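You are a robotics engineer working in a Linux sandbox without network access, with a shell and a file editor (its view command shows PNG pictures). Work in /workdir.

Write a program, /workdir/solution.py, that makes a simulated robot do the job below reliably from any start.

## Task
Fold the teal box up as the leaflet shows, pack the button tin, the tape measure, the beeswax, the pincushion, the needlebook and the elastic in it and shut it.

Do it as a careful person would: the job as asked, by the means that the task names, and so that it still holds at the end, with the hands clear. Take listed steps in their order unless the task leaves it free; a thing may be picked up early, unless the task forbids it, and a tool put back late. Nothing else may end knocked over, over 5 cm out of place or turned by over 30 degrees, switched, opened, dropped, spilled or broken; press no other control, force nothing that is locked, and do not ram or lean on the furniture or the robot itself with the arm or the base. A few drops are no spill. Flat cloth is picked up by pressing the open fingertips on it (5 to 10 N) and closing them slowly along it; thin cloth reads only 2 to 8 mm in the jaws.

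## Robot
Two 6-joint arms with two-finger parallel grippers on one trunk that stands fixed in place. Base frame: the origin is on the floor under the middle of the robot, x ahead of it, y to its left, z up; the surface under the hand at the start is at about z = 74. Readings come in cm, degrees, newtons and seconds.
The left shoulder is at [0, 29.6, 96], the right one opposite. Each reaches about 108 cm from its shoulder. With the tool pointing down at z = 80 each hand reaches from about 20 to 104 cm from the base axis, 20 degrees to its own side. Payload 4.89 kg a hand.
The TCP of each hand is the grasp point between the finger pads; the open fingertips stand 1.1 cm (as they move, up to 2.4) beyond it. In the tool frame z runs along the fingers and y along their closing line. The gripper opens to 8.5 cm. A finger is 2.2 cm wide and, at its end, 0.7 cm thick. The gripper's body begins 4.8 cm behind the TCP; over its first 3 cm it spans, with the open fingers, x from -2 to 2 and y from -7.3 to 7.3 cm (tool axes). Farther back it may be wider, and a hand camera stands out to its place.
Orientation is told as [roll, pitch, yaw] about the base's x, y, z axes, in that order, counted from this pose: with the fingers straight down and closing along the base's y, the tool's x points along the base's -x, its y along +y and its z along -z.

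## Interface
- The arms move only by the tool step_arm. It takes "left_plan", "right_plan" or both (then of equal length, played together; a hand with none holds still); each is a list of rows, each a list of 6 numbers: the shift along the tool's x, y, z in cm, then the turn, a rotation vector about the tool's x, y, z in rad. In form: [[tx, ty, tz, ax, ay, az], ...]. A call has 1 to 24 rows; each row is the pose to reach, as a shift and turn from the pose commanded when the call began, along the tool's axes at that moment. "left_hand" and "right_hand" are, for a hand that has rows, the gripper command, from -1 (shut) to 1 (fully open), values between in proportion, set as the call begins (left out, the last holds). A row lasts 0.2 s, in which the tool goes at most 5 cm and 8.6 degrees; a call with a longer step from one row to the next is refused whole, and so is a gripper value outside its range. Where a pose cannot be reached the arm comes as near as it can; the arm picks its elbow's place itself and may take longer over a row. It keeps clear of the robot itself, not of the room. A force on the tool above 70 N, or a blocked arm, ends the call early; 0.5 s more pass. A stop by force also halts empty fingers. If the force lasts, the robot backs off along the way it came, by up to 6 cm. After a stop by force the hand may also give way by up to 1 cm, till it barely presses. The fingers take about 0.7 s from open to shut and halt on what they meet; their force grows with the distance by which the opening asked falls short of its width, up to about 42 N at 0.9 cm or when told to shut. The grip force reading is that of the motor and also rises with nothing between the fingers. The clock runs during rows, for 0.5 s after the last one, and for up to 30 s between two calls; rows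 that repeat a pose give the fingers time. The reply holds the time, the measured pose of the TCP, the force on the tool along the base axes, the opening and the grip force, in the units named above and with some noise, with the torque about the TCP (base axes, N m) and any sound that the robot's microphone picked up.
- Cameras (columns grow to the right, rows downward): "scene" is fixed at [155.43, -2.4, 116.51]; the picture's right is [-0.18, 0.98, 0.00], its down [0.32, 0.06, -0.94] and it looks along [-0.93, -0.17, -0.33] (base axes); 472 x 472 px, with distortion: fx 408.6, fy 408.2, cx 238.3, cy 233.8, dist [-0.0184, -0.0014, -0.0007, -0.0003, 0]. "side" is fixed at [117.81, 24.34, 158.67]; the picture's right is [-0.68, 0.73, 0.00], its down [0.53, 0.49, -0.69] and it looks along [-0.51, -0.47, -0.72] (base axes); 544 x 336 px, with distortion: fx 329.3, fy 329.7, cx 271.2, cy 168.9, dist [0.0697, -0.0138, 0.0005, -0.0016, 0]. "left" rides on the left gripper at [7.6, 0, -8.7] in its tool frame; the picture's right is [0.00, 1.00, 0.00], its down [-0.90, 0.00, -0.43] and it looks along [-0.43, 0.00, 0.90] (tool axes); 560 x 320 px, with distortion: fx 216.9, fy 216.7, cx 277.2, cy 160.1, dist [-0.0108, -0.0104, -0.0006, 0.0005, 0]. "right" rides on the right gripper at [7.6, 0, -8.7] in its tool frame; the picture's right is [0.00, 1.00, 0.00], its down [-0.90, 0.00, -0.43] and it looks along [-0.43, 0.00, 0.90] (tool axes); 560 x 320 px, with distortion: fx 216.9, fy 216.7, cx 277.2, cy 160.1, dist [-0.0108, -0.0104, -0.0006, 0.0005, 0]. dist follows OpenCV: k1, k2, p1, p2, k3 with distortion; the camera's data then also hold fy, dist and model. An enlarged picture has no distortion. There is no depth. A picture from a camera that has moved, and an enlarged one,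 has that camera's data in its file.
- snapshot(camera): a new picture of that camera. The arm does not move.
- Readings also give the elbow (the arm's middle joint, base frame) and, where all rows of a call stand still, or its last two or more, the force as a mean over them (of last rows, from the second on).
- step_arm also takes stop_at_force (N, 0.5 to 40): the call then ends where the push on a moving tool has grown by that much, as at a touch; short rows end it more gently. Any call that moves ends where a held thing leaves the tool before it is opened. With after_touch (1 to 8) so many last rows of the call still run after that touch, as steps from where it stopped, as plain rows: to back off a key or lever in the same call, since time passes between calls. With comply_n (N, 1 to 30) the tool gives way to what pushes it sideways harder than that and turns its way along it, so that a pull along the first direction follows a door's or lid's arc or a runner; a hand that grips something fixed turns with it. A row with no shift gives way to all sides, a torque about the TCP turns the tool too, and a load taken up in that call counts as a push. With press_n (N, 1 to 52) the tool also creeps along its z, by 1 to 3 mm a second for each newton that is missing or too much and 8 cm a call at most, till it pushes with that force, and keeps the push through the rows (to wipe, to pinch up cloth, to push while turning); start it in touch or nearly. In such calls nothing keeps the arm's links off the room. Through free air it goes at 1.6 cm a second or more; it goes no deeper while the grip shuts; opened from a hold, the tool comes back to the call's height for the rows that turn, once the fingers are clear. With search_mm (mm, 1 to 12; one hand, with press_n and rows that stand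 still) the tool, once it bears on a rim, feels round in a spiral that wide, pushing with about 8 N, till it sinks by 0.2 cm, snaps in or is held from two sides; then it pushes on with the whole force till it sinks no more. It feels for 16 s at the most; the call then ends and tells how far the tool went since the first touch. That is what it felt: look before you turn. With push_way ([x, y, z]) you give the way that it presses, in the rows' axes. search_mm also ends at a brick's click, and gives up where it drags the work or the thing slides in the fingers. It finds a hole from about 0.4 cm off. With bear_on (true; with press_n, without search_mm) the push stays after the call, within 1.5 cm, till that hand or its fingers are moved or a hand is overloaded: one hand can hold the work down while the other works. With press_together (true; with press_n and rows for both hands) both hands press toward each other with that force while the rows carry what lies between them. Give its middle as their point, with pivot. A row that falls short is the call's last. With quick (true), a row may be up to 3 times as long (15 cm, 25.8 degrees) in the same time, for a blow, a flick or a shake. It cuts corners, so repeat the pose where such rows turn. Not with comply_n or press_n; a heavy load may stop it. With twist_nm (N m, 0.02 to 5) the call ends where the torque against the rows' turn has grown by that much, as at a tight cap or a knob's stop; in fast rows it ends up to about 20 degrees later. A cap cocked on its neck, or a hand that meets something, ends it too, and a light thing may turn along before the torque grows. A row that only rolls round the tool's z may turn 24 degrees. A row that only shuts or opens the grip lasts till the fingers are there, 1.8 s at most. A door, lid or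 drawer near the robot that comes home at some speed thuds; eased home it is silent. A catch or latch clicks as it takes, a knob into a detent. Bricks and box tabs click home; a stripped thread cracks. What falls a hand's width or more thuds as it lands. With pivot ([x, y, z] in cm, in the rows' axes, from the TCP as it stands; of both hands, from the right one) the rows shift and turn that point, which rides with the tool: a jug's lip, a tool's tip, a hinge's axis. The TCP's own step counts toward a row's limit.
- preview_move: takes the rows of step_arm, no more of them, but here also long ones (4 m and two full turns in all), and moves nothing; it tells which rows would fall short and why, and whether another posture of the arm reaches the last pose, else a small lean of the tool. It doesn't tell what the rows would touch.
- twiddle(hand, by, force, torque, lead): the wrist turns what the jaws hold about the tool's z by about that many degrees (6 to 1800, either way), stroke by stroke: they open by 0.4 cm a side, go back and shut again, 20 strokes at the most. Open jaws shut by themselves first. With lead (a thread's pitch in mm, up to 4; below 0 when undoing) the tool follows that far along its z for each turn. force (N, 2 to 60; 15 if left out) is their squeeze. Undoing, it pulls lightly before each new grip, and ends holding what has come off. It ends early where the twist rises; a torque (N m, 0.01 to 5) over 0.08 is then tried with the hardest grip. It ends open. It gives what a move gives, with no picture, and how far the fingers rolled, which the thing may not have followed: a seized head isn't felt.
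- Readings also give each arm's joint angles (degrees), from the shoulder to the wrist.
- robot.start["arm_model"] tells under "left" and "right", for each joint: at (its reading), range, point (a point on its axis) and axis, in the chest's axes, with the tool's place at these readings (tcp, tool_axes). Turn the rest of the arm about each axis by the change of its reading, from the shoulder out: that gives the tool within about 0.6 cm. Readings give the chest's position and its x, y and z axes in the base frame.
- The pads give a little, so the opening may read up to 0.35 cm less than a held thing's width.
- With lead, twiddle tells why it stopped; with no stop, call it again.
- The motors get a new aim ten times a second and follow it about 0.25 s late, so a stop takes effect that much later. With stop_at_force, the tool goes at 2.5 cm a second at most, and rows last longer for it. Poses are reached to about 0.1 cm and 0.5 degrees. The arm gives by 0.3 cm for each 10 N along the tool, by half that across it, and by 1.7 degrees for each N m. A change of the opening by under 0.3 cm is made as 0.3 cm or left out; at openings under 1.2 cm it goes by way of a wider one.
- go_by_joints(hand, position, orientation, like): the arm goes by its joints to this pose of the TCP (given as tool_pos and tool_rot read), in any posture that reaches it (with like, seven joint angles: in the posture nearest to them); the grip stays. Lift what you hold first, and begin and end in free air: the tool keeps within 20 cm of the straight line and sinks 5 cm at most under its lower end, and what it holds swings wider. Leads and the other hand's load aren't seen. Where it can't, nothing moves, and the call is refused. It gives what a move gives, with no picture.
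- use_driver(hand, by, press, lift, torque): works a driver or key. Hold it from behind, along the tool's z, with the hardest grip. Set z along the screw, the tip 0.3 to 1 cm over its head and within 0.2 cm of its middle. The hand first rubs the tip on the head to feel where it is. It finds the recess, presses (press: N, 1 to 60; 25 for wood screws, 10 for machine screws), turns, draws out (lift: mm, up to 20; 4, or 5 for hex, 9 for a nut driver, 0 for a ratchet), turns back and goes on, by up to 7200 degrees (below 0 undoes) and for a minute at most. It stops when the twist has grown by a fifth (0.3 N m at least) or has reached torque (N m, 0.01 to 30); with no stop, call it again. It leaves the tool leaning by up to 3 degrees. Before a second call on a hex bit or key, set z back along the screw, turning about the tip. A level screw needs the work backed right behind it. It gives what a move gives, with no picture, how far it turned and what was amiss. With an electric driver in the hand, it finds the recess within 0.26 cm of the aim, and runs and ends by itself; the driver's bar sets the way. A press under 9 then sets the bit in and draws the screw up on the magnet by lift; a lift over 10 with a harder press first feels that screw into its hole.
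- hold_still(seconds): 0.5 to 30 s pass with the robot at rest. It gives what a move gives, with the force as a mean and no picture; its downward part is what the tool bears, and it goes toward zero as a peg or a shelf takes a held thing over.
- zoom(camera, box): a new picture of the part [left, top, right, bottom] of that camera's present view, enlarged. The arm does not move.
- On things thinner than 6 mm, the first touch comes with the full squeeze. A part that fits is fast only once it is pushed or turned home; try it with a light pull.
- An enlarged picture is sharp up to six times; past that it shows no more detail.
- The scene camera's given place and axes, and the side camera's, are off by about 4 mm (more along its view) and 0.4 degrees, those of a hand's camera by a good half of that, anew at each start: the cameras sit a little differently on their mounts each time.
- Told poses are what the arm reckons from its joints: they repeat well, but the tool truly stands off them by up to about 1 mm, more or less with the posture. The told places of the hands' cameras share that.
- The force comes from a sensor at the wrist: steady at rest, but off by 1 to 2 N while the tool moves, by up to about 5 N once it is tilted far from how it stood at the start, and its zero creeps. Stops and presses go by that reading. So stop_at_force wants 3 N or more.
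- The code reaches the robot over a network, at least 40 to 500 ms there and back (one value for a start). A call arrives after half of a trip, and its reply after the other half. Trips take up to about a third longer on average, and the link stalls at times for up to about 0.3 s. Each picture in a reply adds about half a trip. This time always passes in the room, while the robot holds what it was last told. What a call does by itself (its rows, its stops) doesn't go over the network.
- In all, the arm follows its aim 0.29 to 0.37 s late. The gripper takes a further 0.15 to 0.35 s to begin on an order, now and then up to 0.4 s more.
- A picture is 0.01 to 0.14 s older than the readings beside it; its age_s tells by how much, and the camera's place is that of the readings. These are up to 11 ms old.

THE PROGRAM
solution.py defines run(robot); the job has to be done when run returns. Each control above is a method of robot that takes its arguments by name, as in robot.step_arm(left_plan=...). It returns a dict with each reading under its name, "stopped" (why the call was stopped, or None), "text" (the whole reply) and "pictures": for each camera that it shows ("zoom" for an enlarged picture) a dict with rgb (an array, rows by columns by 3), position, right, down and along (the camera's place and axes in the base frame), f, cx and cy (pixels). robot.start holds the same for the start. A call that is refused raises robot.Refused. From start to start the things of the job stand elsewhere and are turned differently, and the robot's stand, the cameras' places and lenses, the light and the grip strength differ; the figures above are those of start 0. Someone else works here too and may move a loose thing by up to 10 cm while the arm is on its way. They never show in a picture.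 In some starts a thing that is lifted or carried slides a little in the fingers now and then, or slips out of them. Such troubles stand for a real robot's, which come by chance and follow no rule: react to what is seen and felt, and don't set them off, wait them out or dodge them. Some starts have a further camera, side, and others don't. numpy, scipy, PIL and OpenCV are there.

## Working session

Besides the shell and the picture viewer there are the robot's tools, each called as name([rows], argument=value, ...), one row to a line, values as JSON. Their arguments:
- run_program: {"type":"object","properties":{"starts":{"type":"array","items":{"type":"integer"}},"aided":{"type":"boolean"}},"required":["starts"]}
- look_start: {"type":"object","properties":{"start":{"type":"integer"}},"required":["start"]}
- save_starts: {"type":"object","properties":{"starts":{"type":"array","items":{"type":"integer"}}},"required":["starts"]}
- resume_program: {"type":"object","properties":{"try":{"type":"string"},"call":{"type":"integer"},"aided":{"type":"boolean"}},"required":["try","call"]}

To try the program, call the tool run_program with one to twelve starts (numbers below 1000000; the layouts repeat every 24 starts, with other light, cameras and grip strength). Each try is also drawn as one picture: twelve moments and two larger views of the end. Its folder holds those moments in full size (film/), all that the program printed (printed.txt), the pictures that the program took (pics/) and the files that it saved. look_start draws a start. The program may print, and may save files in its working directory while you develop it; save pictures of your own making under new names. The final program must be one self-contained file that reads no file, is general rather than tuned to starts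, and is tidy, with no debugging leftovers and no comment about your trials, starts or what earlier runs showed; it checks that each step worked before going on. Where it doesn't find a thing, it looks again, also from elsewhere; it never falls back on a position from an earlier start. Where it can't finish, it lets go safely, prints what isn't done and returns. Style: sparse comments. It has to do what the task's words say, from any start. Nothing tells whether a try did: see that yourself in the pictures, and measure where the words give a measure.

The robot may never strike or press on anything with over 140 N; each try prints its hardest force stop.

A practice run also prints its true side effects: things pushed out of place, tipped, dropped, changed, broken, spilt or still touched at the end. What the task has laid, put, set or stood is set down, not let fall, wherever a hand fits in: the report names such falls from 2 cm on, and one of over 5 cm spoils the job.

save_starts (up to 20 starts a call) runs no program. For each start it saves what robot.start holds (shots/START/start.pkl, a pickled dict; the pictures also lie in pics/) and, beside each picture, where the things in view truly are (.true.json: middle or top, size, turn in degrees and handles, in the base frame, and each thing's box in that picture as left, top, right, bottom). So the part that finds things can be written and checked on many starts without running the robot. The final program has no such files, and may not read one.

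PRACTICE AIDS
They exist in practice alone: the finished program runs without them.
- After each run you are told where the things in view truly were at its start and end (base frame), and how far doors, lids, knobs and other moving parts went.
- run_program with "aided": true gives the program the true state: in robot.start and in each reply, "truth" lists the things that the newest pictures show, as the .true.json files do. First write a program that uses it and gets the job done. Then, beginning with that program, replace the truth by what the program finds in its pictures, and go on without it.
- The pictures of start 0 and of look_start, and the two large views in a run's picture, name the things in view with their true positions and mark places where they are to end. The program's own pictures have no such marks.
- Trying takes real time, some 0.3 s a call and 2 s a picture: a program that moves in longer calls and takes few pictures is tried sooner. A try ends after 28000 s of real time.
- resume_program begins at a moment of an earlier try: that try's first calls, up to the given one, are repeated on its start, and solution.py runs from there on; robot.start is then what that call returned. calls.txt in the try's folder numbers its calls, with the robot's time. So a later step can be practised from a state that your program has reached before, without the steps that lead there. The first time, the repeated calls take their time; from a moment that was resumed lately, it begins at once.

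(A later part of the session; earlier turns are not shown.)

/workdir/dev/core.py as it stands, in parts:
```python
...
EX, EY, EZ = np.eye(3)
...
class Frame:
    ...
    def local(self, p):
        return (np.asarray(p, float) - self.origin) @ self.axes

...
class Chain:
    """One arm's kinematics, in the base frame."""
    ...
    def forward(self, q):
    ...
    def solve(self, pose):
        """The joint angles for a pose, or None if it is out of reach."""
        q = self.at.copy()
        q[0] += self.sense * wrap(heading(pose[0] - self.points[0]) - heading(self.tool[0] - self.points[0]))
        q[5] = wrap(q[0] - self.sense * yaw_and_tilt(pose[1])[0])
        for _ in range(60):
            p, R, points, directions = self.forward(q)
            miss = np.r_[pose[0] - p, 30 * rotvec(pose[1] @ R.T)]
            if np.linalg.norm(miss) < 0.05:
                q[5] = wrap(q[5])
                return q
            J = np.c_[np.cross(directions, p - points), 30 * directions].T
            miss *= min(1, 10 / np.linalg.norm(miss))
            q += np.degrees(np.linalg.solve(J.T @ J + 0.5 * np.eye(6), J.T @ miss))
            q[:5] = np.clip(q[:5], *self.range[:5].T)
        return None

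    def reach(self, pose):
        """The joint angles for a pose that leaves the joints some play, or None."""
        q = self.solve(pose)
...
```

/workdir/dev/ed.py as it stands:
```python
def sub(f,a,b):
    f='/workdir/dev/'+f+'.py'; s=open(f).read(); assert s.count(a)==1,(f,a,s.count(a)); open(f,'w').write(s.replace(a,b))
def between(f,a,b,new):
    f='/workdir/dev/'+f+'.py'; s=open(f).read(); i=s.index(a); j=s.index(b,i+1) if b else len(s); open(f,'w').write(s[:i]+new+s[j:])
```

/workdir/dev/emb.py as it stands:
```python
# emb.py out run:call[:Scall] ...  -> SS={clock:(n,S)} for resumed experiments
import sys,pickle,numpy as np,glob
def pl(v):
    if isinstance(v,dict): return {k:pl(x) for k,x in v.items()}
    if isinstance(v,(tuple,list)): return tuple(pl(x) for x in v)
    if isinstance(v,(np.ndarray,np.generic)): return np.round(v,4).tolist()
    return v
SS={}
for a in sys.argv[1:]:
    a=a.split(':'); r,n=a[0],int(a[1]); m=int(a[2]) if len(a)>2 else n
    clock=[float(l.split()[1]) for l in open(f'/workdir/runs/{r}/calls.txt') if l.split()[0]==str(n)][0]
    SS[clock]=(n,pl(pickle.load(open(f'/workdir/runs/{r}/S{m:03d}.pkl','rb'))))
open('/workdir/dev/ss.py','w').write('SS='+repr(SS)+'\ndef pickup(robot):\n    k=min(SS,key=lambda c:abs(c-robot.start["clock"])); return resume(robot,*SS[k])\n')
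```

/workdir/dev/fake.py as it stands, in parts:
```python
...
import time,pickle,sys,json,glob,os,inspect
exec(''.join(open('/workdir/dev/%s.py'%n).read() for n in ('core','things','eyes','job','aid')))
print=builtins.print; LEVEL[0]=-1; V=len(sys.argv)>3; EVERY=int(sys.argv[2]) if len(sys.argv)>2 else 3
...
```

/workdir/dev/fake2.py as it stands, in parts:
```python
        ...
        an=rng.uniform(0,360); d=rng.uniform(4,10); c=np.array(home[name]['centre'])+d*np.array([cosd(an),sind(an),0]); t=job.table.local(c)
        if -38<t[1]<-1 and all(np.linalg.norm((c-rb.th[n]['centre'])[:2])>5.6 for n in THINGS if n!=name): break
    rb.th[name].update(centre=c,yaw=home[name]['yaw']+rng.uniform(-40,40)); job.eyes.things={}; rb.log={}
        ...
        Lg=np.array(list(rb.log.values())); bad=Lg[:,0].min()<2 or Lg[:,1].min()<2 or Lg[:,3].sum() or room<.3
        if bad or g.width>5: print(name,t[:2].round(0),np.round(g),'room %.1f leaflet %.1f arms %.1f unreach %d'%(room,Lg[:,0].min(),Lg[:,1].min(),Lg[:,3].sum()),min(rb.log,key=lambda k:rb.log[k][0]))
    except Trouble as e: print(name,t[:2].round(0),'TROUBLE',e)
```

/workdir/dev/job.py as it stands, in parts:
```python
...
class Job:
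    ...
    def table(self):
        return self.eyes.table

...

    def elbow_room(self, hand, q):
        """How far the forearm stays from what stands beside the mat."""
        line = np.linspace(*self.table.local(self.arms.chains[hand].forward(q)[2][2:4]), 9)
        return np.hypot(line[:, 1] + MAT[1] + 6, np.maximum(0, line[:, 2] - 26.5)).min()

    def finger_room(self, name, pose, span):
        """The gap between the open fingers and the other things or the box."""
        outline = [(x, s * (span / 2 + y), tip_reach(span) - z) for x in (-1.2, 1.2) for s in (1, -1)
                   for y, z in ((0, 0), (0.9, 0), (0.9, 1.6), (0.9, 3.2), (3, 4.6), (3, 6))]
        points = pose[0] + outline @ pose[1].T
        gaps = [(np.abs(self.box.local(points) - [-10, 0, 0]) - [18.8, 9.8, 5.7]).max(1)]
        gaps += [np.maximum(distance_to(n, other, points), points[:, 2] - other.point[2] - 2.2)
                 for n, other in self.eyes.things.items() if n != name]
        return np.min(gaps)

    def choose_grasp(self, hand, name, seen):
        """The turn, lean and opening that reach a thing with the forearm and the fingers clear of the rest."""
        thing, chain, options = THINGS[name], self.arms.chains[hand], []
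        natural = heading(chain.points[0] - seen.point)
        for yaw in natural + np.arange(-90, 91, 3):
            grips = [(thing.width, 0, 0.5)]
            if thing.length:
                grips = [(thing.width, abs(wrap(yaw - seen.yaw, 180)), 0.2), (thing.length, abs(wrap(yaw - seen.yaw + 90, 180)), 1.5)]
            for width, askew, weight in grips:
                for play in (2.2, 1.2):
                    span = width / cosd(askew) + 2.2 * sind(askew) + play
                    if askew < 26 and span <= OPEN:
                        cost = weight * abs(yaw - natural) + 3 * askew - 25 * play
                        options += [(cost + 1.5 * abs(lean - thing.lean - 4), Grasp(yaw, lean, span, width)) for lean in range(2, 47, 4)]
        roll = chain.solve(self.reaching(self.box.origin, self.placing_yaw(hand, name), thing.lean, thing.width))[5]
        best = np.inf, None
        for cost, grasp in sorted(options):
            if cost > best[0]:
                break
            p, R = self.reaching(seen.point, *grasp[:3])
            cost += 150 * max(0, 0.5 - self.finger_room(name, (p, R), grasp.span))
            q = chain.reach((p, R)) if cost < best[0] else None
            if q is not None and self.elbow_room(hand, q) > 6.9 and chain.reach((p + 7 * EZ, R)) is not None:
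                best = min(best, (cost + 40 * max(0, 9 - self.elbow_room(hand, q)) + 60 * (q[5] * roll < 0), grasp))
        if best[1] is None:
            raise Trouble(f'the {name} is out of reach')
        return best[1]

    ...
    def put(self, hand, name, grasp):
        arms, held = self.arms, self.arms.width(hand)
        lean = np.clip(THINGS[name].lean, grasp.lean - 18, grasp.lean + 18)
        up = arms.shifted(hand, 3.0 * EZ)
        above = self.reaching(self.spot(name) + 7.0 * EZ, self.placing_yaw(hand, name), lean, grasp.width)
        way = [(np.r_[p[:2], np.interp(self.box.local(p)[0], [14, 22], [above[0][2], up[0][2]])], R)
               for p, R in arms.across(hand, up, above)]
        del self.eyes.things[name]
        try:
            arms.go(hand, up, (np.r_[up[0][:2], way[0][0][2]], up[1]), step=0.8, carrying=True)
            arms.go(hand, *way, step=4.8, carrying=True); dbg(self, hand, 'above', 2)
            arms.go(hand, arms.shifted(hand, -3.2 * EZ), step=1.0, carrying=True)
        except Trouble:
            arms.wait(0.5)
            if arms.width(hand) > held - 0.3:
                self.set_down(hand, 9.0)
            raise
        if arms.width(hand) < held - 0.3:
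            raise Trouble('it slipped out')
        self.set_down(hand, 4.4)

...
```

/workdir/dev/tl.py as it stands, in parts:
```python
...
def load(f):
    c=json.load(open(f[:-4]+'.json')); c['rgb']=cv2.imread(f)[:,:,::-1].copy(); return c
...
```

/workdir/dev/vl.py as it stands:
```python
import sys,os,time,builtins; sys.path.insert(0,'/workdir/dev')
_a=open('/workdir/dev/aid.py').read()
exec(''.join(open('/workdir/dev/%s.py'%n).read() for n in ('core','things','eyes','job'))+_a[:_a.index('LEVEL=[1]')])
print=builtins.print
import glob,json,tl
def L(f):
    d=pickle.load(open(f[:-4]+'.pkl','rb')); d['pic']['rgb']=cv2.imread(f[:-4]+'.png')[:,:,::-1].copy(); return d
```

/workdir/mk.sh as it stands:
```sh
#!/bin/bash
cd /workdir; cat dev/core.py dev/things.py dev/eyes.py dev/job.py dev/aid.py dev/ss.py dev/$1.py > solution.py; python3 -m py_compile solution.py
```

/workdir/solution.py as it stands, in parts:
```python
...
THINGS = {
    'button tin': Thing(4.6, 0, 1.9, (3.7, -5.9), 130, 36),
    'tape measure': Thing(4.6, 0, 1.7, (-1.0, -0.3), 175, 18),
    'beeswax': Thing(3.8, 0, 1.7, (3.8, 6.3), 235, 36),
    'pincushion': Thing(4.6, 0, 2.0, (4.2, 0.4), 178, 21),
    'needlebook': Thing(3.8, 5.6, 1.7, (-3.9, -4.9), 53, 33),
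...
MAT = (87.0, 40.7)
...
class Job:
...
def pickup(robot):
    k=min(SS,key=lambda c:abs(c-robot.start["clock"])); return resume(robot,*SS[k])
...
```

```bash
cd /workdir/dev; python3 - <<'P'
from ed import *
between('job',"    def elbow_room(","    def finger_room(",'''    def arm_room(self, hand, q):
        """How far the forearm and the wrist stay from the leaflets that stand along the mat's right side."""
        joints = self.table.local(self.arms.chains[hand].forward(q)[2][2:]) + MAT[1] * EY
        _, y, z = np.linspace(*joints[:2], 9).T
        return min(np.hypot(y + 6, np.maximum(0, z - 26.5)).min(), (joints[1:] @ [0, 0.89, 0.45]).min() + 1)

''')
s=open('job.py').read().replace('self.elbow_room','self.arm_room').replace('range(2, 47, 4)','range(2, 55, 4)'); open('job.py','w').write(s)
sub('job',"lean = np.clip(THINGS[name].lean, grasp.lean - 18, grasp.lean + 18)","lean = grasp.lean + np.clip(np.clip(grasp.lean, THINGS[name].lean, THINGS[name].lean + 8) - grasp.lean, -18, 18)")
sub('core','''        for _ in range(60):
''','''        stretched = 0
        for _ in range(60):
''')
sub('core','''            q[:5] = np.clip(q[:5], *self.range[:5].T)
''','''            q[:5] = np.clip(q[:5], *self.range[:5].T)
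            stretched += q[2] < 6
            if stretched > 3:
                break
''')
sub('fake2',"if -38<t[1]<-1 and","if -36<t[1]<-1 and t[0]<85 and")
sub('fake2',"bad or g.width>5","bad")
P
(python3 fake2.py 3 72 > /tmp/a 2>&1 & python3 fake2.py 17 72 > /tmp/b 2>&1; wait); cat /tmp/a; echo; cat /tmp/b;  python3 fake.py 0 3 v | head -8;  python3 fake.py 17 3 v | head -8
```

```text
slow 3.9009042480000002 ['go', 'travel', 'pick', '<module>']
slow 4.643135809 ['go', 'travel', 'pick', '<module>']
beeswax [ 83. -19.] [-151.   30.    6.    4.] room 0.1 leaflet 2.7 arms 18.7 unreach 0 pick
button tin [ 77. -28.] [-218.   22.    6.    5.] room 0.2 leaflet 5.3 arms 18.6 unreach 0 pick
button tin [ 76. -28.] [-221.   30.    6.    5.] room 0.2 leaflet 7.0 arms 18.2 unreach 0 pick
button tin [ 76. -28.] [-221.   26.    6.    5.] room 0.0 leaflet 6.4 arms 18.6 unreach 0 pick
slow 3.174480638999995 ['go', 'travel', 'pick', '<module>']
slow 4.942558177999999 ['go', 'travel', 'pick', '<module>']
slow 3.5558498689999993 ['go', 'travel', 'pick', '<module>']
button tin [ 78. -29.] [-249.   46.    7.    5.] room -0.0 leaflet 7.6 arms 15.6 unreach 0 travel<hover<overlook
needlebook [ 83. -30.] [-196.   46.    7.    4.] room 7.8 leaflet 1.2 arms 21.1 unreach 0 pick

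button tin [-230.   38.    7.    5.] [   6.   79.   29.  131.  121. -130.]
tape measure [-182.   14.    7.    5.] [   5.   62.   54.  131.   92. -173.]
beeswax [-163.   30.    6.    4.] [  8.  75.  35. 140.  86. 172.]
pincushion [-239.   26.    7.    5.] [   5.   64.   53.  130.  113. -119.]
needlebook [-186.   30.    6.    4.] [   5.   72.   41.  143.   96. -170.]
elastic [-183.   10.    5.    3.] [  11.   68.   40.  118.   92. -167.]
The box is folded, packed and shut.
time 605 calls 233
button tin [-164.   34.    7.    5.] [  -8.   67.   55.  156.   95. -173.]
tape measure [-161.   14.    7.    5.] [  -9.   54.   73.  140.   92. -171.]
beeswax [-170.   30.    6.    4.] [-20.  53.  83. 166.  85. 171.]
pincushion [192.  18.   7.   5.] [  -5.   61.   60.  139.   92. -173.]
needlebook [-220.   30.    8.    6.] [-21.  61.  62. 139.  64. 123.]
elastic [-138.   10.    5.    3.] [ -14.   48.   82.  139.   95. -153.]
The box is folded, packed and shut.
time 604 calls 228
```

```bash
cd /workdir
cat > sum.sh <<'E'
#!/bin/bash
for d in /workdir/runs/$1_*; do echo "== $(basename $d) $(tail -1 $d/calls.txt | cut -d' ' -f1-3)"; [ -f $d/log.txt ] && grep -v 'click\|^[0-9]* things\| ground \| gripped \| [lr] \(shut\|pulled\|pushed\|seat\|height\|set\|lid60\|in\|flap\) \|^[0-9]* t[0-9]*  \|left the tool..$' $d/log.txt | cut -c1-170 | head -${2:-14}; [ -f $d/log.txt ] || cut -c1-170 $d/printed.txt | head -${2:-14}; done
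E
cat > fin.sh <<'E'
#!/bin/bash
cd /workdir; python3 - <<'P'
import re
s=''.join(open('dev/%s.py'%n).read() for n in ('core','things','eyes','job'))
s=re.sub(r'; (dbg\(|self\.note|self\.wrong|self\.scores).*','',s)
open('solution.py','w').write(s)
P
python3 -m py_compile solution.py && python3 -m pyflakes solution.py 2>/dev/null; wc -l solution.py
E
chmod +x sum.sh fin.sh; ./fin.sh; ./mk.sh x5
```

```text
1455 solution.py
```

run_program(starts=[17,10,3,2,5,8], aided=true)

```text
start 17: the program ran to its end; ended at 797 s after 347 calls; force stops 0; side effects: none; picture: runs/054_start17/film.png
truly, at the start (base frame, cm): teal box middle [60.7, 26.5, 74.3], turned 103.0 degrees; button tin middle [101.1, 43.2, 75.9], turned -135.0 degrees; teal box inside top [60.5, 26.5, 74.4], turned 103.0 degrees; tape measure middle [88.4, 43.2, 75.8], turned -135.0 degrees; beeswax middle [88.4, 55.9, 75.8], turned -135.0 degrees; pincushion middle [94.7, 36.8, 75.9], turned -135.0 degrees; needlebook middle [94.8, 49.5, 75.8], turned -131.0 degrees; elastic middle [82.0, 49.5, 75.8], turned -138.0 degrees; teal box left lid wing middle [41.4, 10.4, 74.3], turned to 0.0 degrees (shut 90.0, open 0.0); teal box left back ear middle [52.6, 12.0, 74.3], turned to 0.0 degrees (shut 90.0, open 0.0); teal box right side middle [57.9, 38.5, 74.3], turned to 0.0 degrees (shut 90.0, open 0.0); teal box right back ear middle [46.9, 35.9, 74.3], turned to 0.0 degrees (shut 90.0, open 0.0); teal box lid middle [39.2, 21.5, 74.3], turned to -0.0 degrees (shut 90.0, open 0.0); teal box back wall middle [49.7, 23.9, 74.3], turned to -0.0 degrees (shut 90.0, open 0.0); teal box right front ear middle [68.8, 41.1, 74.3], turned to -0.0 degrees (shut 90.0, open 0.0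); teal box left side middle [63.5, 14.6, 74.3], turned to -0.0 degrees (shut 90.0, open 0.0)
truly, at the end (base frame, cm): teal box middle [51.7, 27.6, 74.3], turned 134.0 degrees; button tin middle [101.1, 43.2, 75.9], turned -135.0 degrees; teal box inside top [51.5, 27.5, 74.4], turned 134.0 degrees; tape measure middle [88.4, 43.2, 75.8], turned -135.0 degrees; beeswax middle [88.4, 55.9, 75.8], turned -135.0 degrees; pincushion middle [94.7, 36.8, 75.9], turned -135.0 degrees; needlebook middle [94.8, 49.5, 75.8], turned -131.0 degrees; elastic middle [82.0, 49.5, 75.8], turned -138.0 degrees; teal box left lid wing middle [41.6, 5.6, 76.3], turned to 97.7 degrees (shut 90.0, open 0.0); teal box right lid wing middle [27.6, 20.2, 74.3], turned to -0.0 degrees (shut 90.0, open 0.0); teal box lid middle [35.7, 12.3, 74.3], turned to 0.0 degrees (shut 90.0, open 0.0); teal box lid flap middle [28.2, 5.1, 74.3], turned to 0.1 degrees (shut 90.0, open 0.0); teal box right back ear middle [41.0, 26.6, 76.9], turned to 88.8 degrees (shut 90.0, open 0.0); teal box left back ear middle [50.3, 17.0, 76.9], turned to 90.4 degrees (shut 90.0, open 0.0); teal box back wall middle [43.5, 19.8, 74.3], turned to -0.0 degrees (shut 90.0, open 0.0); teal box left side middle [58.3, 20.6, 76.9], turned to 90.3 degrees (shut 90.0, open 0.0)
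truly, parts that move: teal box left lid wing turns from 90 (shut) to 0 (open) degrees: 0 at the start, 0 to 168.9 on the way, 97.7 at the end; teal box left back ear turns from 90 (shut) to 0 (open) degrees: 0 at the start, -54 to 168.1 on the way, 90.4 at the end; teal box right side turns from 90 (shut) to 0 (open) degrees: 0 at the start, -2.2 to 159.4 on the way, 90.3 at the end; teal box right back ear turns from 90 (shut) to 0 (open) degrees: 0 at the start, -73.4 to 166 on the way, 88.8 at the end; teal box lid turns from 90 (shut) to 0 (open) degrees: -0 at the start, -0 to 0.1 on the way, 0 at the end; teal box back wall turns from 90 (shut) to 0 (open) degrees: -0 at the start, -0.1 to -0 on the way, -0 at the end; teal box right front ear turns from 90 (shut) to 0 (open) degrees: -0 at the start, -73.4 to 166.5 on the way, 89.6 at the end; teal box left side turns from 90 (shut) to 0 (open) degrees: -0 at the start, -0 to 153.6 on the way, 90.3 at the end
END

start 10: the program ran to its end; ended at 780 s after 355 calls; force stops 0; side effects: none; picture: runs/054_start10/film.png
truly, at the start (base frame, cm): teal box middle [63.1, -15.2, 74.3], turned 66.0 degrees; button tin middle [102.0, -31.0, 75.9], turned 180.0 degrees; teal box inside top [63.0, -15.1, 74.4], turned 66.0 degrees; tape measure middle [93.0, -22.0, 75.8], turned 180.0 degrees; beeswax middle [102.0, -13.0, 75.8], turned 180.0 degrees; pincushion middle [93.0, -31.0, 75.9], turned 180.0 degrees; needlebook middle [102.0, -22.1, 75.8], turned -176.0 degrees; elastic middle [93.0, -13.0, 75.8], turned 177.0 degrees; helicopter leaflet middle [48.0, -48.9, 87.3], turned 0.0 degrees; lower rotor middle [62.5, -62.3, 74.7], turned 0.0 degrees; teal box right lid wing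 middle [47.1, 4.1, 74.3], turned to 0.0 degrees (shut 90.0, open 0.0); teal box right back ear middle [57.8, 0.6, 74.3], turned to 0.0 degrees (shut 90.0, open 0.0); helicopter frame middle [56.5, -68.5, 75.8], turned 0.0 degrees; teal box left front ear middle [68.5, -31.0, 74.3], turned to -0.0 degrees (shut 90.0, open 0.0); box leaflet middle [91.0, -47.1, 87.3], turned 180.0 degrees; teal box right side middle [68.1, -3.9, 74.3], turned to 0.0 degrees (shut 90.0, open 0.0)
truly, at the end (base frame, cm): teal box middle [60.1, -9.3, 74.3], turned 91.0 degrees; button tin middle [63.6, -14.8, 75.4], turned -177.0 degrees; teal box inside top [60.0, -9.3, 74.4], turned 91.0 degrees; tape measure middle [60.1, -9.8, 75.3], turned 174.0 degrees; beeswax middle [61.1, -3.4, 75.3], turned -131.0 degrees; pincushion middle [64.6, -7.6, 75.4], turned -127.0 degrees; needlebook middle [56.2, -14.2, 75.3], turned 41.0 degrees; elastic middle [55.8, -5.6, 75.3], turned -176.0 degrees; teal box left back ear middle [51.8, -16.1, 77.0], turned to 89.5 degrees (shut 90.0, open 0.0); teal box lid middle [59.4, -9.3, 79.4], turned to 93.2 degrees (shut 90.0, open 0.0); teal box left lid wing middle [59.8, -18.5, 77.4], turned to 89.8 degrees (shut 90.0, open 0.0); teal box back wall middle [51.4, -9.4, 76.9], turned to 87.7 degrees (shut 90.0, open 0.0); teal box left side middle [60.2, -19.0, 76.9], turned to 89.4 degrees (shut 90.0, open 0.0); teal box right back ear middle [51.7, -2.6, 77.0], turned to 89.5 degrees (shut 90.0, open 0.0); teal box wall top middle [68.5, -9.2, 79.6], turned to 90.2 degrees (shut 90.0, open 0.0); teal box left front ear middle [68.5, -15.9, 77.0], turned to 89.6 degrees (shut 90.0, open 0.0)
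truly, parts that move: teal box right lid wing turns from 90 (shut) to 0 (open) degrees: 0 at the start, -1.5 to 165.4 on the way, 94.1 at the end; teal box right back ear turns from 90 (shut) to 0 (open) degrees: 0 at the start, -50.2 to 168.2 on the way, 89.5 at the end; teal box left front ear turns from 90 (shut) to 0 (open) degrees: -0 at the start, -57.8 to 169.8 on the way, 89.6 at the end; teal box right side turns from 90 (shut) to 0 (open) degrees: 0 at the start, -1.9 to 152.5 on the way, 89.2 at the end; teal box back wall turns from 90 (shut) to 0 (open) degrees: -0 at the start, -0.1 to 90.5 on the way, 87.7 at the end; teal box lid turns from 90 (shut) to 0 (open) degrees: -0 at the start, -0.9 to 93.2 on the way, 93.2 at the end; teal box lid flap turns from 90 (shut) to 0 (open) degrees: 0 at the start, 0 to 102.8 on the way, 86.5 at the end; teal box front wall turns from 90 (shut) to 0 (open) degrees: -0 at the start, -0 to 90.6 on the way, 89.5 at the end
END

start 3: the program ran to its end; ended at 766 s after 337 calls; force stops 0; side effects: none; picture: runs/054_start3/film.png
truly, at the start (base frame, cm): teal box middle [58.4, -15.7, 74.3], turned 116.0 degrees; button tin middle [102.0, -31.0, 75.9], turned 180.0 degrees; teal box inside top [58.2, -15.7, 74.4], turned 116.0 degrees; tape measure middle [93.0, -22.0, 75.8], turned 180.0 degrees; beeswax middle [102.0, -13.0, 75.8], turned 180.0 degrees; pincushion middle [93.0, -31.0, 75.9], turned 180.0 degrees; needlebook middle [102.0, -22.1, 75.8], turned -176.0 degrees; elastic middle [93.0, -13.0, 75.8], turned 177.0 degrees; helicopter leaflet middle [48.0, -48.9, 87.3], turned 0.0 degrees; teal box left lid wing middle [43.2, -35.7, 74.4], turned to 0.1 degrees (shut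 90.0, open 0.0); teal box left back ear middle [53.7, -31.7, 74.3], turned to 0.0 degrees (shut 90.0, open 0.0); teal box lid middle [38.5, -25.4, 74.4], turned to 0.2 degrees (shut 90.0, open 0.0); teal box lid flap middle [29.3, -30.0, 74.5], turned to -0.0 degrees (shut 90.0, open 0.0); teal box back wall middle [48.2, -20.7, 74.3], turned to 0.3 degrees (shut 90.0, open 0.0); teal box left side middle [63.8, -26.7, 74.3], turned to -0.0 degrees (shut 90.0, open 0.0); teal box right side middle [52.9, -4.6, 74.3], turned to 0.0 degrees (shut 90.0, open 0.0)
truly, at the end (base frame, cm): teal box middle [60.3, -9.2, 74.3], turned 91.0 degrees; button tin middle [63.7, -14.2, 75.4], turned -179.0 degrees; teal box inside top [60.2, -9.2, 74.4], turned 91.0 degrees; tape measure middle [60.4, -9.6, 75.3], turned 175.0 degrees; beeswax middle [61.4, -3.5, 75.3], turned -130.0 degrees; pincushion middle [64.8, -7.3, 75.4], turned -126.0 degrees; needlebook middle [56.4, -14.2, 75.3], turned 42.0 degrees; elastic middle [55.9, -5.4, 75.3], turned -176.0 degrees; teal box left back ear middle [52.1, -16.1, 77.0], turned to 89.5 degrees (shut 90.0, open 0.0); teal box lid middle [59.6, -9.2, 79.5], turned to 93.2 degrees (shut 90.0, open 0.0); teal box left lid wing middle [60.0, -18.4, 77.4], turned to 90.2 degrees (shut 90.0, open 0.0); teal box back wall middle [51.6, -9.3, 76.9], turned to 87.7 degrees (shut 90.0, open 0.0); teal box left side middle [60.4, -18.9, 76.9], turned to 89.4 degrees (shut 90.0, open 0.0); teal box right back ear middle [51.9, -2.6, 77.0], turned to 89.5 degrees (shut 90.0, open 0.0); teal box wall top middle [68.7, -9.1, 79.6], turned to 90.5 degrees (shut 90.0, open 0.0); teal box left front ear middle [68.7, -15.9, 77.0], turned to 89.6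 degrees (shut 90.0, open 0.0)
truly, parts that move: teal box left lid wing turns from 90 (shut) to 0 (open) degrees: 0.1 at the start, 0.1 to 167.2 on the way, 90.2 at the end; teal box left back ear turns from 90 (shut) to 0 (open) degrees: 0 at the start, -56.4 to 167.4 on the way, 89.5 at the end; teal box lid turns from 90 (shut) to 0 (open) degrees: 0.2 at the start, -0.7 to 93.2 on the way, 93.2 at the end; teal box lid flap turns from 90 (shut) to 0 (open) degrees: -0 at the start, -0 to 100.9 on the way, 86.3 at the end; teal box back wall turns from 90 (shut) to 0 (open) degrees: 0.3 at the start, -0.1 to 90.5 on the way, 87.7 at the end; teal box left side turns from 90 (shut) to 0 (open) degrees: -0 at the start, -0 to 154.3 on the way, 89.4 at the end; teal box right side turns from 90 (shut) to 0 (open) degrees: 0 at the start, -0.7 to 151.3 on the way, 89.2 at the end; teal box right front ear turns from 90 (shut) to 0 (open) degrees: -0 at the start, -45.8 to 169.3 on the way, 89.6 at the end
END

start 2: the program ran to its end; ended at 749 s after 336 calls; force stops 0; side effects: none; picture: runs/054_start2/film.png
truly, at the start (base frame, cm): teal box middle [59.3, -15.7, 74.3], turned 97.0 degrees; button tin middle [102.0, -31.0, 75.9], turned -180.0 degrees; teal box inside top [59.1, -15.7, 74.4], turned 97.0 degrees; tape measure middle [93.0, -22.0, 75.8], turned -180.0 degrees; beeswax middle [102.0, -13.0, 75.8], turned -180.0 degrees; pincushion middle [93.0, -31.0, 75.9], turned -180.0 degrees; needlebook middle [102.0, -22.0, 75.8], turned -176.0 degrees; elastic middle [93.0, -13.0, 75.8], turned 177.0 degrees; helicopter leaflet middle [48.0, -48.9, 87.3], turned 0.0 degrees; teal box left back ear middle [49.6,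 -29.2, 74.3], turned to 0.0 degrees (shut 90.0, open 0.0); teal box left lid wing middle [38.3, -29.4, 74.3], turned to 0.0 degrees (shut 90.0, open 0.0); teal box right back ear middle [46.7, -4.7, 74.3], turned to 0.0 degrees (shut 90.0, open 0.0); teal box back wall middle [48.1, -17.0, 74.3], turned to -0.0 degrees (shut 90.0, open 0.0); teal box left side middle [60.7, -27.9, 74.3], turned to 0.0 degrees (shut 90.0, open 0.0); teal box right side middle [57.9, -3.4, 74.3], turned to 0.0 degrees (shut 90.0, open 0.0); teal box lid middle [37.3, -18.2, 74.3], turned to 0.0 degrees (shut 90.0, open 0.0)
truly, at the end (base frame, cm): teal box middle [60.0, -9.3, 74.3], turned 91.0 degrees; button tin middle [63.3, -14.8, 75.4], turned -179.0 degrees; teal box inside top [59.8, -9.3, 74.4], turned 91.0 degrees; tape measure middle [60.0, -9.7, 75.3], turned 175.0 degrees; beeswax middle [61.1, -3.4, 75.3], turned -130.0 degrees; pincushion middle [64.6, -7.6, 75.4], turned -130.0 degrees; needlebook middle [55.9, -14.3, 75.3], turned 43.0 degrees; elastic middle [55.5, -5.6, 75.3], turned -175.0 degrees; teal box left back ear middle [51.8, -16.2, 76.9], turned to 89.5 degrees (shut 90.0, open 0.0); teal box lid middle [59.3, -9.3, 79.4], turned to 93.5 degrees (shut 90.0, open 0.0); teal box left lid wing middle [59.7, -18.5, 77.3], turned to 90.3 degrees (shut 90.0, open 0.0); teal box back wall middle [51.2, -9.4, 76.9], turned to 87.7 degrees (shut 90.0, open 0.0); teal box left side middle [60.1, -19.0, 76.9], turned to 89.5 degrees (shut 90.0, open 0.0); teal box right back ear middle [51.6, -2.7, 76.9], turned to 89.5 degrees (shut 90.0, open 0.0); teal box wall top middle [68.4, -9.2, 79.6], turned to 91.2 degrees (shut 90.0, open 0.0); teal box left front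 ear middle [68.4, -15.9, 76.9], turned to 89.6 degrees (shut 90.0, open 0.0)
truly, parts that move: teal box left back ear turns from 90 (shut) to 0 (open) degrees: 0 at the start, -55.8 to 168.1 on the way, 89.5 at the end; teal box left lid wing turns from 90 (shut) to 0 (open) degrees: 0 at the start, 0 to 167.8 on the way, 90.3 at the end; teal box right back ear turns from 90 (shut) to 0 (open) degrees: 0 at the start, -51.3 to 168.2 on the way, 89.5 at the end; teal box back wall turns from 90 (shut) to 0 (open) degrees: -0 at the start, -0.1 to 90.5 on the way, 87.7 at the end; teal box left side turns from 90 (shut) to 0 (open) degrees: 0 at the start, 0 to 154.1 on the way, 89.5 at the end; teal box right side turns from 90 (shut) to 0 (open) degrees: 0 at the start, -1.5 to 152.8 on the way, 89.2 at the end; teal box lid turns from 90 (shut) to 0 (open) degrees: 0 at the start, -0.7 to 93.5 on the way, 93.5 at the end; teal box right front ear turns from 90 (shut) to 0 (open) degrees: -0 at the start, -51.3 to 171.6 on the way, 89.6 at the end
END

start 5: the program ran to its end; ended at 739 s after 336 calls; force stops 0; side effects: none; picture: runs/054_start5/film.png
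truly, at the start (base frame, cm): teal box middle [63.2, -16.9, 74.3], turned 102.0 degrees; button tin middle [102.0, -36.0, 75.9], turned -180.0 degrees; teal box inside top [63.1, -16.9, 74.4], turned 102.0 degrees; tape measure middle [93.0, -27.0, 75.8], turned -180.0 degrees; beeswax middle [102.0, -18.0, 75.8], turned -180.0 degrees; pincushion middle [93.0, -36.0, 75.9], turned -180.0 degrees; needlebook middle [102.0, -27.0, 75.8], turned -176.0 degrees; elastic middle [93.0, -18.0, 75.8], turned 177.0 degrees; helicopter leaflet middle [48.0, -53.9, 87.3], turned 0.0 degrees; teal box left back ear middle [54.8, -31.3, 74.3], turned to 0.0 degrees (shut 90.0, open 0.0); teal box left lid wing middle [43.6, -32.6, 74.3], turned to 0.0 degrees (shut 90.0, open 0.0); teal box left side middle [65.8, -28.9, 74.3], turned to 0.0 degrees (shut 90.0, open 0.0); teal box right side middle [60.7, -4.8, 74.3], turned to 0.0 degrees (shut 90.0, open 0.0); teal box back wall middle [52.2, -19.3, 74.3], turned to -0.0 degrees (shut 90.0, open 0.0); teal box lid middle [41.6, -21.5, 74.3], turned to 0.0 degrees (shut 90.0, open 0.0); teal box right back ear middle [49.6, -7.2, 74.3], turned to 0.0 degrees (shut 90.0, open 0.0)
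truly, at the end (base frame, cm): teal box middle [58.7, -13.4, 74.3], turned 92.0 degrees; button tin middle [102.0, -36.0, 75.9], turned -180.0 degrees; teal box inside top [58.6, -13.4, 74.4], turned 92.0 degrees; tape measure middle [93.0, -27.0, 75.8], turned -180.0 degrees; beeswax middle [102.0, -18.0, 75.8], turned -180.0 degrees; pincushion middle [93.0, -36.0, 75.9], turned -180.0 degrees; needlebook middle [102.0, -27.0, 75.8], turned -176.0 degrees; elastic middle [93.0, -18.0, 75.8], turned 177.0 degrees; teal box left lid wing middle [36.6, -23.1, 76.3], turned to 98.5 degrees (shut 90.0, open 0.0); teal box right lid wing middle [36.0, -5.1, 76.3], turned to 94.8 degrees (shut 90.0, open 0.0); teal box left back ear middle [50.8, -20.4, 76.9], turned to 92.5 degrees (shut 90.0, open 0.0); teal box right back ear middle [50.2, -7.0, 77.0], turned to 90.2 degrees (shut 90.0, open 0.0); teal box lid middle [36.6, -14.2, 74.3], turned to -0.0 degrees (shut 90.0, open 0.0); teal box back wall middle [47.4, -13.8, 74.3], turned to -0.0 degrees (shut 90.0, open 0.0); teal box lid flap middle [27.0, -14.5, 75.9], turned to 48.3 degrees (shut 90.0, open 0.0); teal box right side middle [58.4, -3.8, 76.9], turned to 89.2 degrees (shut 90.0, open 0.0)
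truly, parts that move: teal box left back ear turns from 90 (shut) to 0 (open) degrees: 0 at the start, -61.2 to 167.2 on the way, 92.5 at the end; teal box left lid wing turns from 90 (shut) to 0 (open) degrees: 0 at the start, 0 to 170.5 on the way, 98.5 at the end; teal box left side turns from 90 (shut) to 0 (open) degrees: 0 at the start, 0 to 155.7 on the way, 90 at the end; teal box right side turns from 90 (shut) to 0 (open) degrees: 0 at the start, -0.9 to 151.4 on the way, 89.2 at the end; teal box back wall turns from 90 (shut) to 0 (open) degrees: -0 at the start, -0.1 to -0 on the way, -0 at the end; teal box lid turns from 90 (shut) to 0 (open) degrees: 0 at the start, 0 to 0.1 on the way, -0 at the end; teal box right back ear turns from 90 (shut) to 0 (open) degrees: 0 at the start, -45.9 to 168.7 on the way, 90.2 at the end; teal box right lid wing turns from 90 (shut) to 0 (open) degrees: 0 at the start, -1.7 to 164.2 on the way, 94.8 at the end
END

start 8: the program ran to its end; ended at 988 s after 431 calls; force stops 0; side effects: none; picture: runs/054_start8/film.png
truly, at the start (base frame, cm): teal box middle [68.4, -23.3, 74.3], turned 80.0 degrees; button tin middle [107.0, -36.0, 75.9], turned -180.0 degrees; teal box inside top [68.2, -23.3, 74.4], turned 80.0 degrees; tape measure middle [98.0, -27.0, 75.8], turned -180.0 degrees; beeswax middle [107.0, -18.0, 75.8], turned -180.0 degrees; pincushion middle [98.0, -36.0, 75.9], turned -180.0 degrees; needlebook middle [107.0, -27.0, 75.8], turned -176.0 degrees; elastic middle [98.0, -18.0, 75.8], turned 177.0 degrees; helicopter leaflet middle [53.0, -53.9, 87.3], turned 0.0 degrees; teal box left back ear middle [55.1, -33.4, 74.3], turned to 0.0 degrees (shut 90.0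, open 0.0); teal box left side middle [66.2, -35.4, 74.3], turned to 0.0 degrees (shut 90.0, open 0.0); teal box left lid wing middle [44.3, -30.4, 74.3], turned to 0.0 degrees (shut 90.0, open 0.0); lower rotor middle [67.5, -67.3, 74.7], turned 0.0 degrees; teal box left front ear middle [77.3, -37.4, 74.3], turned to -0.0 degrees (shut 90.0, open 0.0); teal box back wall middle [57.3, -21.3, 74.3], turned to -0.0 degrees (shut 90.0, open 0.0); teal box right lid wing middle [48.3, -8.2, 74.3], turned to 0.0 degrees (shut 90.0, open 0.0)
truly, at the end (base frame, cm): teal box middle [62.0, -14.1, 74.3], turned 91.0 degrees; button tin middle [107.0, -36.0, 75.9], turned -180.0 degrees; teal box inside top [61.8, -14.1, 74.4], turned 91.0 degrees; tape measure middle [98.0, -27.0, 75.8], turned -180.0 degrees; beeswax middle [107.0, -18.0, 75.8], turned -180.0 degrees; pincushion middle [98.0, -36.0, 75.9], turned -180.0 degrees; needlebook middle [107.0, -27.0, 75.8], turned -176.0 degrees; elastic middle [98.0, -18.0, 75.8], turned 177.0 degrees; teal box left lid wing middle [39.6, -23.2, 76.3], turned to 101.1 degrees (shut 90.0, open 0.0); teal box right lid wing middle [39.4, -5.6, 76.3], turned to 101.0 degrees (shut 90.0, open 0.0); teal box left back ear middle [53.7, -20.9, 76.9], turned to 88.8 degrees (shut 90.0, open 0.0); teal box right back ear middle [53.5, -7.5, 77.0], turned to 88.5 degrees (shut 90.0, open 0.0); teal box lid middle [39.8, -14.4, 74.3], turned to -0.0 degrees (shut 90.0, open 0.0); teal box back wall middle [50.6, -14.2, 74.3], turned to -0.0 degrees (shut 90.0, open 0.0); teal box lid flap middle [30.2, -14.5, 75.9], turned to 48.4 degrees (shut 90.0, open 0.0); teal box right side middle [61.9, -4.4, 76.9], turned to 89.3 degrees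 (shut 90.0, open 0.0)
truly, parts that move: teal box left back ear turns from 90 (shut) to 0 (open) degrees: 0 at the start, -75.9 to 167.4 on the way, 88.8 at the end; teal box left side turns from 90 (shut) to 0 (open) degrees: 0 at the start, 0 to 160.1 on the way, 90.5 at the end; teal box left lid wing turns from 90 (shut) to 0 (open) degrees: 0 at the start, 0 to 168.6 on the way, 101.1 at the end; teal box left front ear turns from 90 (shut) to 0 (open) degrees: -0 at the start, -75.9 to 169.5 on the way, 89.6 at the end; teal box back wall turns from 90 (shut) to 0 (open) degrees: -0 at the start, -0.1 to -0 on the way, -0 at the end; teal box right lid wing turns from 90 (shut) to 0 (open) degrees: 0 at the start, -3.3 to 169.8 on the way, 101 at the end; teal box right back ear turns from 90 (shut) to 0 (open) degrees: 0 at the start, -51.6 to 166.6 on the way, 88.5 at the end; teal box right side turns from 90 (shut) to 0 (open) degrees: 0 at the start, -1.9 to 152.9 on the way, 89.3 at the end
END
```

```bash
cd /workdir; ./sum.sh 054
```

```text
== 054_start10 355 780.2 s
The box is folded, packed and shut.
== 054_start17 347 797.2 s
 ! 197 left hand out of reach, approached as far as the arm can: row 2 (row 2: the arm would meet the robot's body; short by 0.4 cm and 2.0 degrees)"]
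fold the left wing: the left hand fell short
 ! 208 left hand out of reach, approached as far as the arm can: row 2 (row 2: the arm would meet the robot's body; short by 0.5 cm and 2.0 degrees)"]
 ! 209 left hand out of reach, approached as far as the arm can: row 1 (row 1: the arm would meet the robot's body; short by 0.3 cm and 0.0 degrees)"]
fold the left wing: the left hand fell short
 ! 221 left hand out of reach, approached as far as the arm can: row 2 (row 2: the arm would meet the robot's body; short by 0.5 cm and 2.0 degrees)"]
fold the left wing: the left hand fell short
 ! 233 left hand out of reach, approached as far as the arm can: row 2 (row 2: the arm would meet the robot's body; short by 0.5 cm and 2.0 degrees)"]
fold the left wing: the left hand fell short
Trying to fold the lid's wings and flap: could not fold the left wing
 ! 246 left hand out of reach, approached as far as the arm can: row 7 (row 7: the arm would meet the robot's body; short by 0.6 cm and 0.0 degrees)"]
 ! 247 left hand out of reach, approached as far as the arm can: row 1 (row 1: the arm would meet the robot's body; short by 0.4 cm and 0.0 degrees)"]
 ! 248 left hand out of reach, approached as far as the arm can: row 2 (row 2: the arm would meet the robot's body; short by 0.5 cm and 2.0 degrees)"]
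fold the left wing: the left hand fell short
== 054_start2 336 748.8 s
The box is folded, packed and shut.
== 054_start3 337 766.1 s
The box is folded, packed and shut.
== 054_start5 336 739.4 s
 ! 200 right hand out of reach, approached as far as the arm can: row 8 (row 8: the arm would meet the robot's body; short by 1.2 cm and 1.0 degrees)"]
raise the back wall: the right hand fell short
 ! 211 right hand out of reach, approached as far as the arm can: row 5 (row 5: the arm would meet the robot's body; short by 0.9 cm and 3.0 degrees)"]
raise the back wall: the right hand fell short
 ! 222 right hand out of reach, approached as far as the arm can: row 5 (row 5: the arm would meet the robot's body; short by 0.9 cm and 3.0 degrees)"]
raise the back wall: the right hand fell short
 ! 233 right hand out of reach, approached as far as the arm can: row 5 (row 5: the arm would meet the robot's body; short by 0.9 cm and 3.0 degrees)"]
raise the back wall: the right hand fell short
Trying to raise the back wall: could not raise the back wall
 ! 247 right hand out of reach, approached as far as the arm can: row 5 (row 5: the arm would meet the robot's body; short by 0.9 cm and 3.0 degrees)"]
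raise the back wall: the right hand fell short
 ! 258 right hand out of reach, approached as far as the arm can: row 5 (row 5: the arm would meet the robot's body; short by 0.9 cm and 3.0 degrees)"]
raise the back wall: the right hand fell short
 ! 269 right hand out of reach, approached as far as the arm can: row 5 (row 5: the arm would meet the robot's body; short by 0.9 cm and 3.0 degrees)"]
== 054_start8 431 988.5 s
 ! 280 right hand out of reach, approached as far as the arm can: row 9 (row 9: the arm would meet the robot's body; short by 2.3 cm and 0.0 degrees)"]
raise the back wall: the right hand fell short
 ! 291 right hand out of reach, approached as far as the arm can: row 6 (row 6: the arm would meet the robot's body; short by 2.1 cm and 0.0 degrees)"]
raise the back wall: the right hand fell short
 ! 302 right hand out of reach, approached as far as the arm can: row 6 (row 6: the arm would meet the robot's body; short by 2.1 cm and 0.0 degrees)"]
raise the back wall: the right hand fell short
 ! 313 right hand out of reach, approached as far as the arm can: row 6 (row 6: the arm would meet the robot's body; short by 2.3 cm and 0.0 degrees)"]
raise the back wall: the right hand fell short
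Trying to raise the back wall: could not raise the back wall
 ! 328 right hand out of reach, approached as far as the arm can: row 6 (row 6: the arm would meet the robot's body; short by 2.4 cm and 0.0 degrees)"]
raise the back wall: the right hand fell short
 ! 339 right hand out of reach, approached as far as the arm can: row 6 (row 6: the arm would meet the robot's body; short by 2.1 cm and 0.0 degrees)"]
raise the back wall: the right hand fell short
 ! 350 right hand out of reach, approached as far as the arm can: row 6 (row 6: the arm would meet the robot's body; short by 2.6 cm and 0.0 degrees)"]
```

```bash
cd /workdir
grep -l "robot's body" runs/*/log.txt runs/*/printed.txt 2>/dev/null; sed -n '/^ ! 197/,+1p' runs/054_start17/log.txt | cut -c1-100; grep -B4 '^ ! 197' runs/054_start17/log.txt | cut -c1-140;  sed -n 186,199p runs/054_start17/calls.txt | tr '\n' ';'; echo; sed '/^ ! 280/q' runs/054_start8/log.txt | cut -c1-140; python3 - <<'P'
import sys; sys.path.insert(0,'dev')
from vl import *
for n in range(24):
    st=pickle.load(open('shots/%d/start.pkl'%n,'rb')); T={t['name']:t for f in glob.glob('shots/%d/pics/*.true.json'%n) for t in json.load(open(f))['things']}
    print(n,np.round(T['elastic']['centre'][:2]),Chain(st,'left').points[0].round(0),Chain(st,'right').points[0].round(0),end=' | ' if n%2==0 else '\n')
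print(Chain(st,'right').points, Chain(st,'right').directions.round(2), Chain(st,'right').at)
P
```

```text
runs/040_start0/log.txt
runs/044_start0/log.txt
runs/044_start22/log.txt
runs/044_start3/log.txt
runs/044_start7/log.txt
runs/054_start17/log.txt
runs/054_start5/log.txt
runs/054_start8/log.txt
 ! 197 left hand out of reach, approached as far as the arm can: row 2 (row 2: the arm would meet th
fold the left wing: the left hand fell short
168 t429  0.00 [36.4 -8.7] -0.4 FW=89 WT=90(83) IW=90(97) 
170 l seat [ 8.3 -0.   5.6] F [-7.  3. 25.] w 0.0 H42
173 t443  0.00 [36.4 -8.7] -0.2 IW=90(85) 
188 t486  0.00 [35.9 -8.8] -0.6 PF=90 NW=99 
 ! 197 left hand out of reach, approached as far as the arm can: row 2 (row 2: the arm would meet the robot's body; short by 0.4 cm and 2.0 
186 483.7 s step_arm;187 486.4 s step_arm;188 486.6 s snapshot;189 489.0 s step_arm;190 492.9 s step_arm;191 497.8 s step_arm;192 499.3 s step_arm;193 500.7 s step_arm;194 501.8 s step_arm;195 503.9 s step_arm;196 505.0 s step_arm;197 506.2 s step_arm;198 508.5 s step_arm;199 510.8 s step_arm;
15 l height 74.10 seen 73.94 [-16.9   4.4   0.6] F [ 1. -1.  2.] w 0.0 H-0
25 t44  0.00 [37.2 -9.7] -0.7  
34 t62  0.00 [36.2 -8.4] 0.1  
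48 t98  0.03 [36.2 -8.5] 0.2 P=87 
68 t152  0.00 [36.3 -8.6] -0.2 PF=90 PB=89 
85 t192  0.00 [36.1 -8.6] -0.1  
96 t220  0.00 [36.2 -8.7] -0.1  
108 t253  0.01 [36.2 -8.5] 0.1 N=16(0) 
118 t289  0.03 [36.2 -8.7] 0.0 N=93 NF=-41 
138 t345  0.00 [36.2 -8.8] -0.2 N=89 NF=88 NB=89 
153 t382  0.00 [36.1 -8.7] -0.0 WT=88 
160 t400  0.01 [36.  -8.8] -0.4 FW=29(26) ERR [-0.26 -0.24] -0.5
 ! 169 stopped in row 4 (right hand): the held thing left the tool']
171 r shut [ 7.8 -0.   1.2] F [ 8. -1.  5.] w 2.56 H44
172 r pulled [8.2 0.1 1.4] F [-14.  -1.  -3.] w 2.27 H42
175 r shut [8.3 0.  1. ] F [ 7. -0.  0.] w 2.11 H43
177 r pulled [9.  0.1 1. ] F [-17.   1. -12.] w 1.44 H42
 ! 179 heard: click, click']
180 r shut [ 9.1 -0.   0.9] F [ 1. -1. -0.] w 0.96 H43
181 r pushed [9.1 0.  0.9] F [-4. -1.  8.] w 0.96 H43
185 t462  0.00 [36.6 -8.6] 0.6 FW=89 WT=90(84) IW=90(96) N=92 
187 r seat [8.3 0.  5.6] F [-6. -4. 21.] w 0.0 H42
190 t476  0.00 [36.5 -8.7] 0.4 P=90 
207 t510  0.00 [36.1 -8.4] 0.9  
219 t539  0.00 [36.1 -8.5] 0.8  
228 t572  0.01 [36.1 -8.4] 0.7 NW=104 ERR [-0.27 -0.05] 0.1
244 t612  0.00 [36.2 -8.5] 1.0 PW=22(-1) 
254 t642  0.00 [36.2 -8.5] 1.1 PW=102 
263 t666  0.00 [36.5 -8.4] 1.1 FL=48 
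275 t691  0.00 [ 36.2 -11.1] 0.9  
 ! 280 right hand out of reach, approached as far as the arm can: row 9 (row 9: the arm would meet the robot's body; short by 2.3 cm and 0.0
0 [ 93. -13.] [ 6. 42. 96.] [  6. -42.  96.] | 1 [ 98. -13.] [ 6. 42. 96.] [  6. -42.  96.]
2 [ 93. -13.] [ 6. 42. 96.] [  6. -42.  96.] | 3 [ 93. -13.] [ 6. 42. 96.] [  6. -42.  96.]
4 [ 93. -18.] [ 6. 42. 96.] [  6. -42.  96.] | 5 [ 93. -18.] [ 6. 42. 96.] [  6. -42.  96.]
6 [ 93. -18.] [ 6. 42. 96.] [  6. -42.  96.] | 7 [ 93. -13.] [ 6. 42. 96.] [  6. -42.  96.]
8 [ 98. -18.] [ 6. 42. 96.] [  6. -42.  96.] | 9 [ 93. -13.] [ 6. 42. 96.] [  6. -42.  96.]
10 [ 93. -13.] [ 6. 42. 96.] [  6. -42.  96.] | 11 [ 93. -18.] [ 6. 42. 96.] [  6. -42.  96.]
12 [ 93. -13.] [ 6. 42. 96.] [  6. -42.  96.] | 13 [ 93. -13.] [ 6. 42. 96.] [  6. -42.  96.]
14 [ 93. -13.] [ 6. 42. 96.] [  6. -42.  96.] | 15 [ 93. -13.] [ 6. 42. 96.] [  6. -42.  96.]
16 [ 93. -13.] [ 6. 42. 96.] [  6. -42.  96.] | 17 [82. 50.] [ 6. 42. 96.] [  6. -42.  96.]
18 [ 93. -18.] [ 6. 42. 96.] [  6. -42.  96.] | 19 [ 93. -13.] [ 6. 42. 96.] [  6. -42.  96.]
20 [ 93. -13.] [ 6. 42. 96.] [  6. -42.  96.] | 21 [ 93. -13.] [ 6. 42. 96.] [  6. -42.  96.]
22 [ 93. -18.] [ 6. 42. 96.] [  6. -42.  96.] | 23 [ 93. -13.] [ 6. 42. 96.] [  6. -42.  96.]
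[[  5.98 -42.02  95.97]
 [  8.59 -28.47  95.97]
 [ 13.05 -42.67 137.88]
 [ 51.54 -50.07 137.12]
 [ 53.94 -37.6  137.12]
 [ 63.76 -39.51 127.13]] [[ 0.    0.    1.  ]
 [ 0.19  0.98  0.  ]
 [ 0.19  0.98  0.  ]
 [-0.19 -0.98  0.  ]
 [-0.98  0.19 -0.  ]
 [ 0.   -0.   -1.  ]] [-10.86   9.57  81.53  91.15  90.09 -10.83]
```

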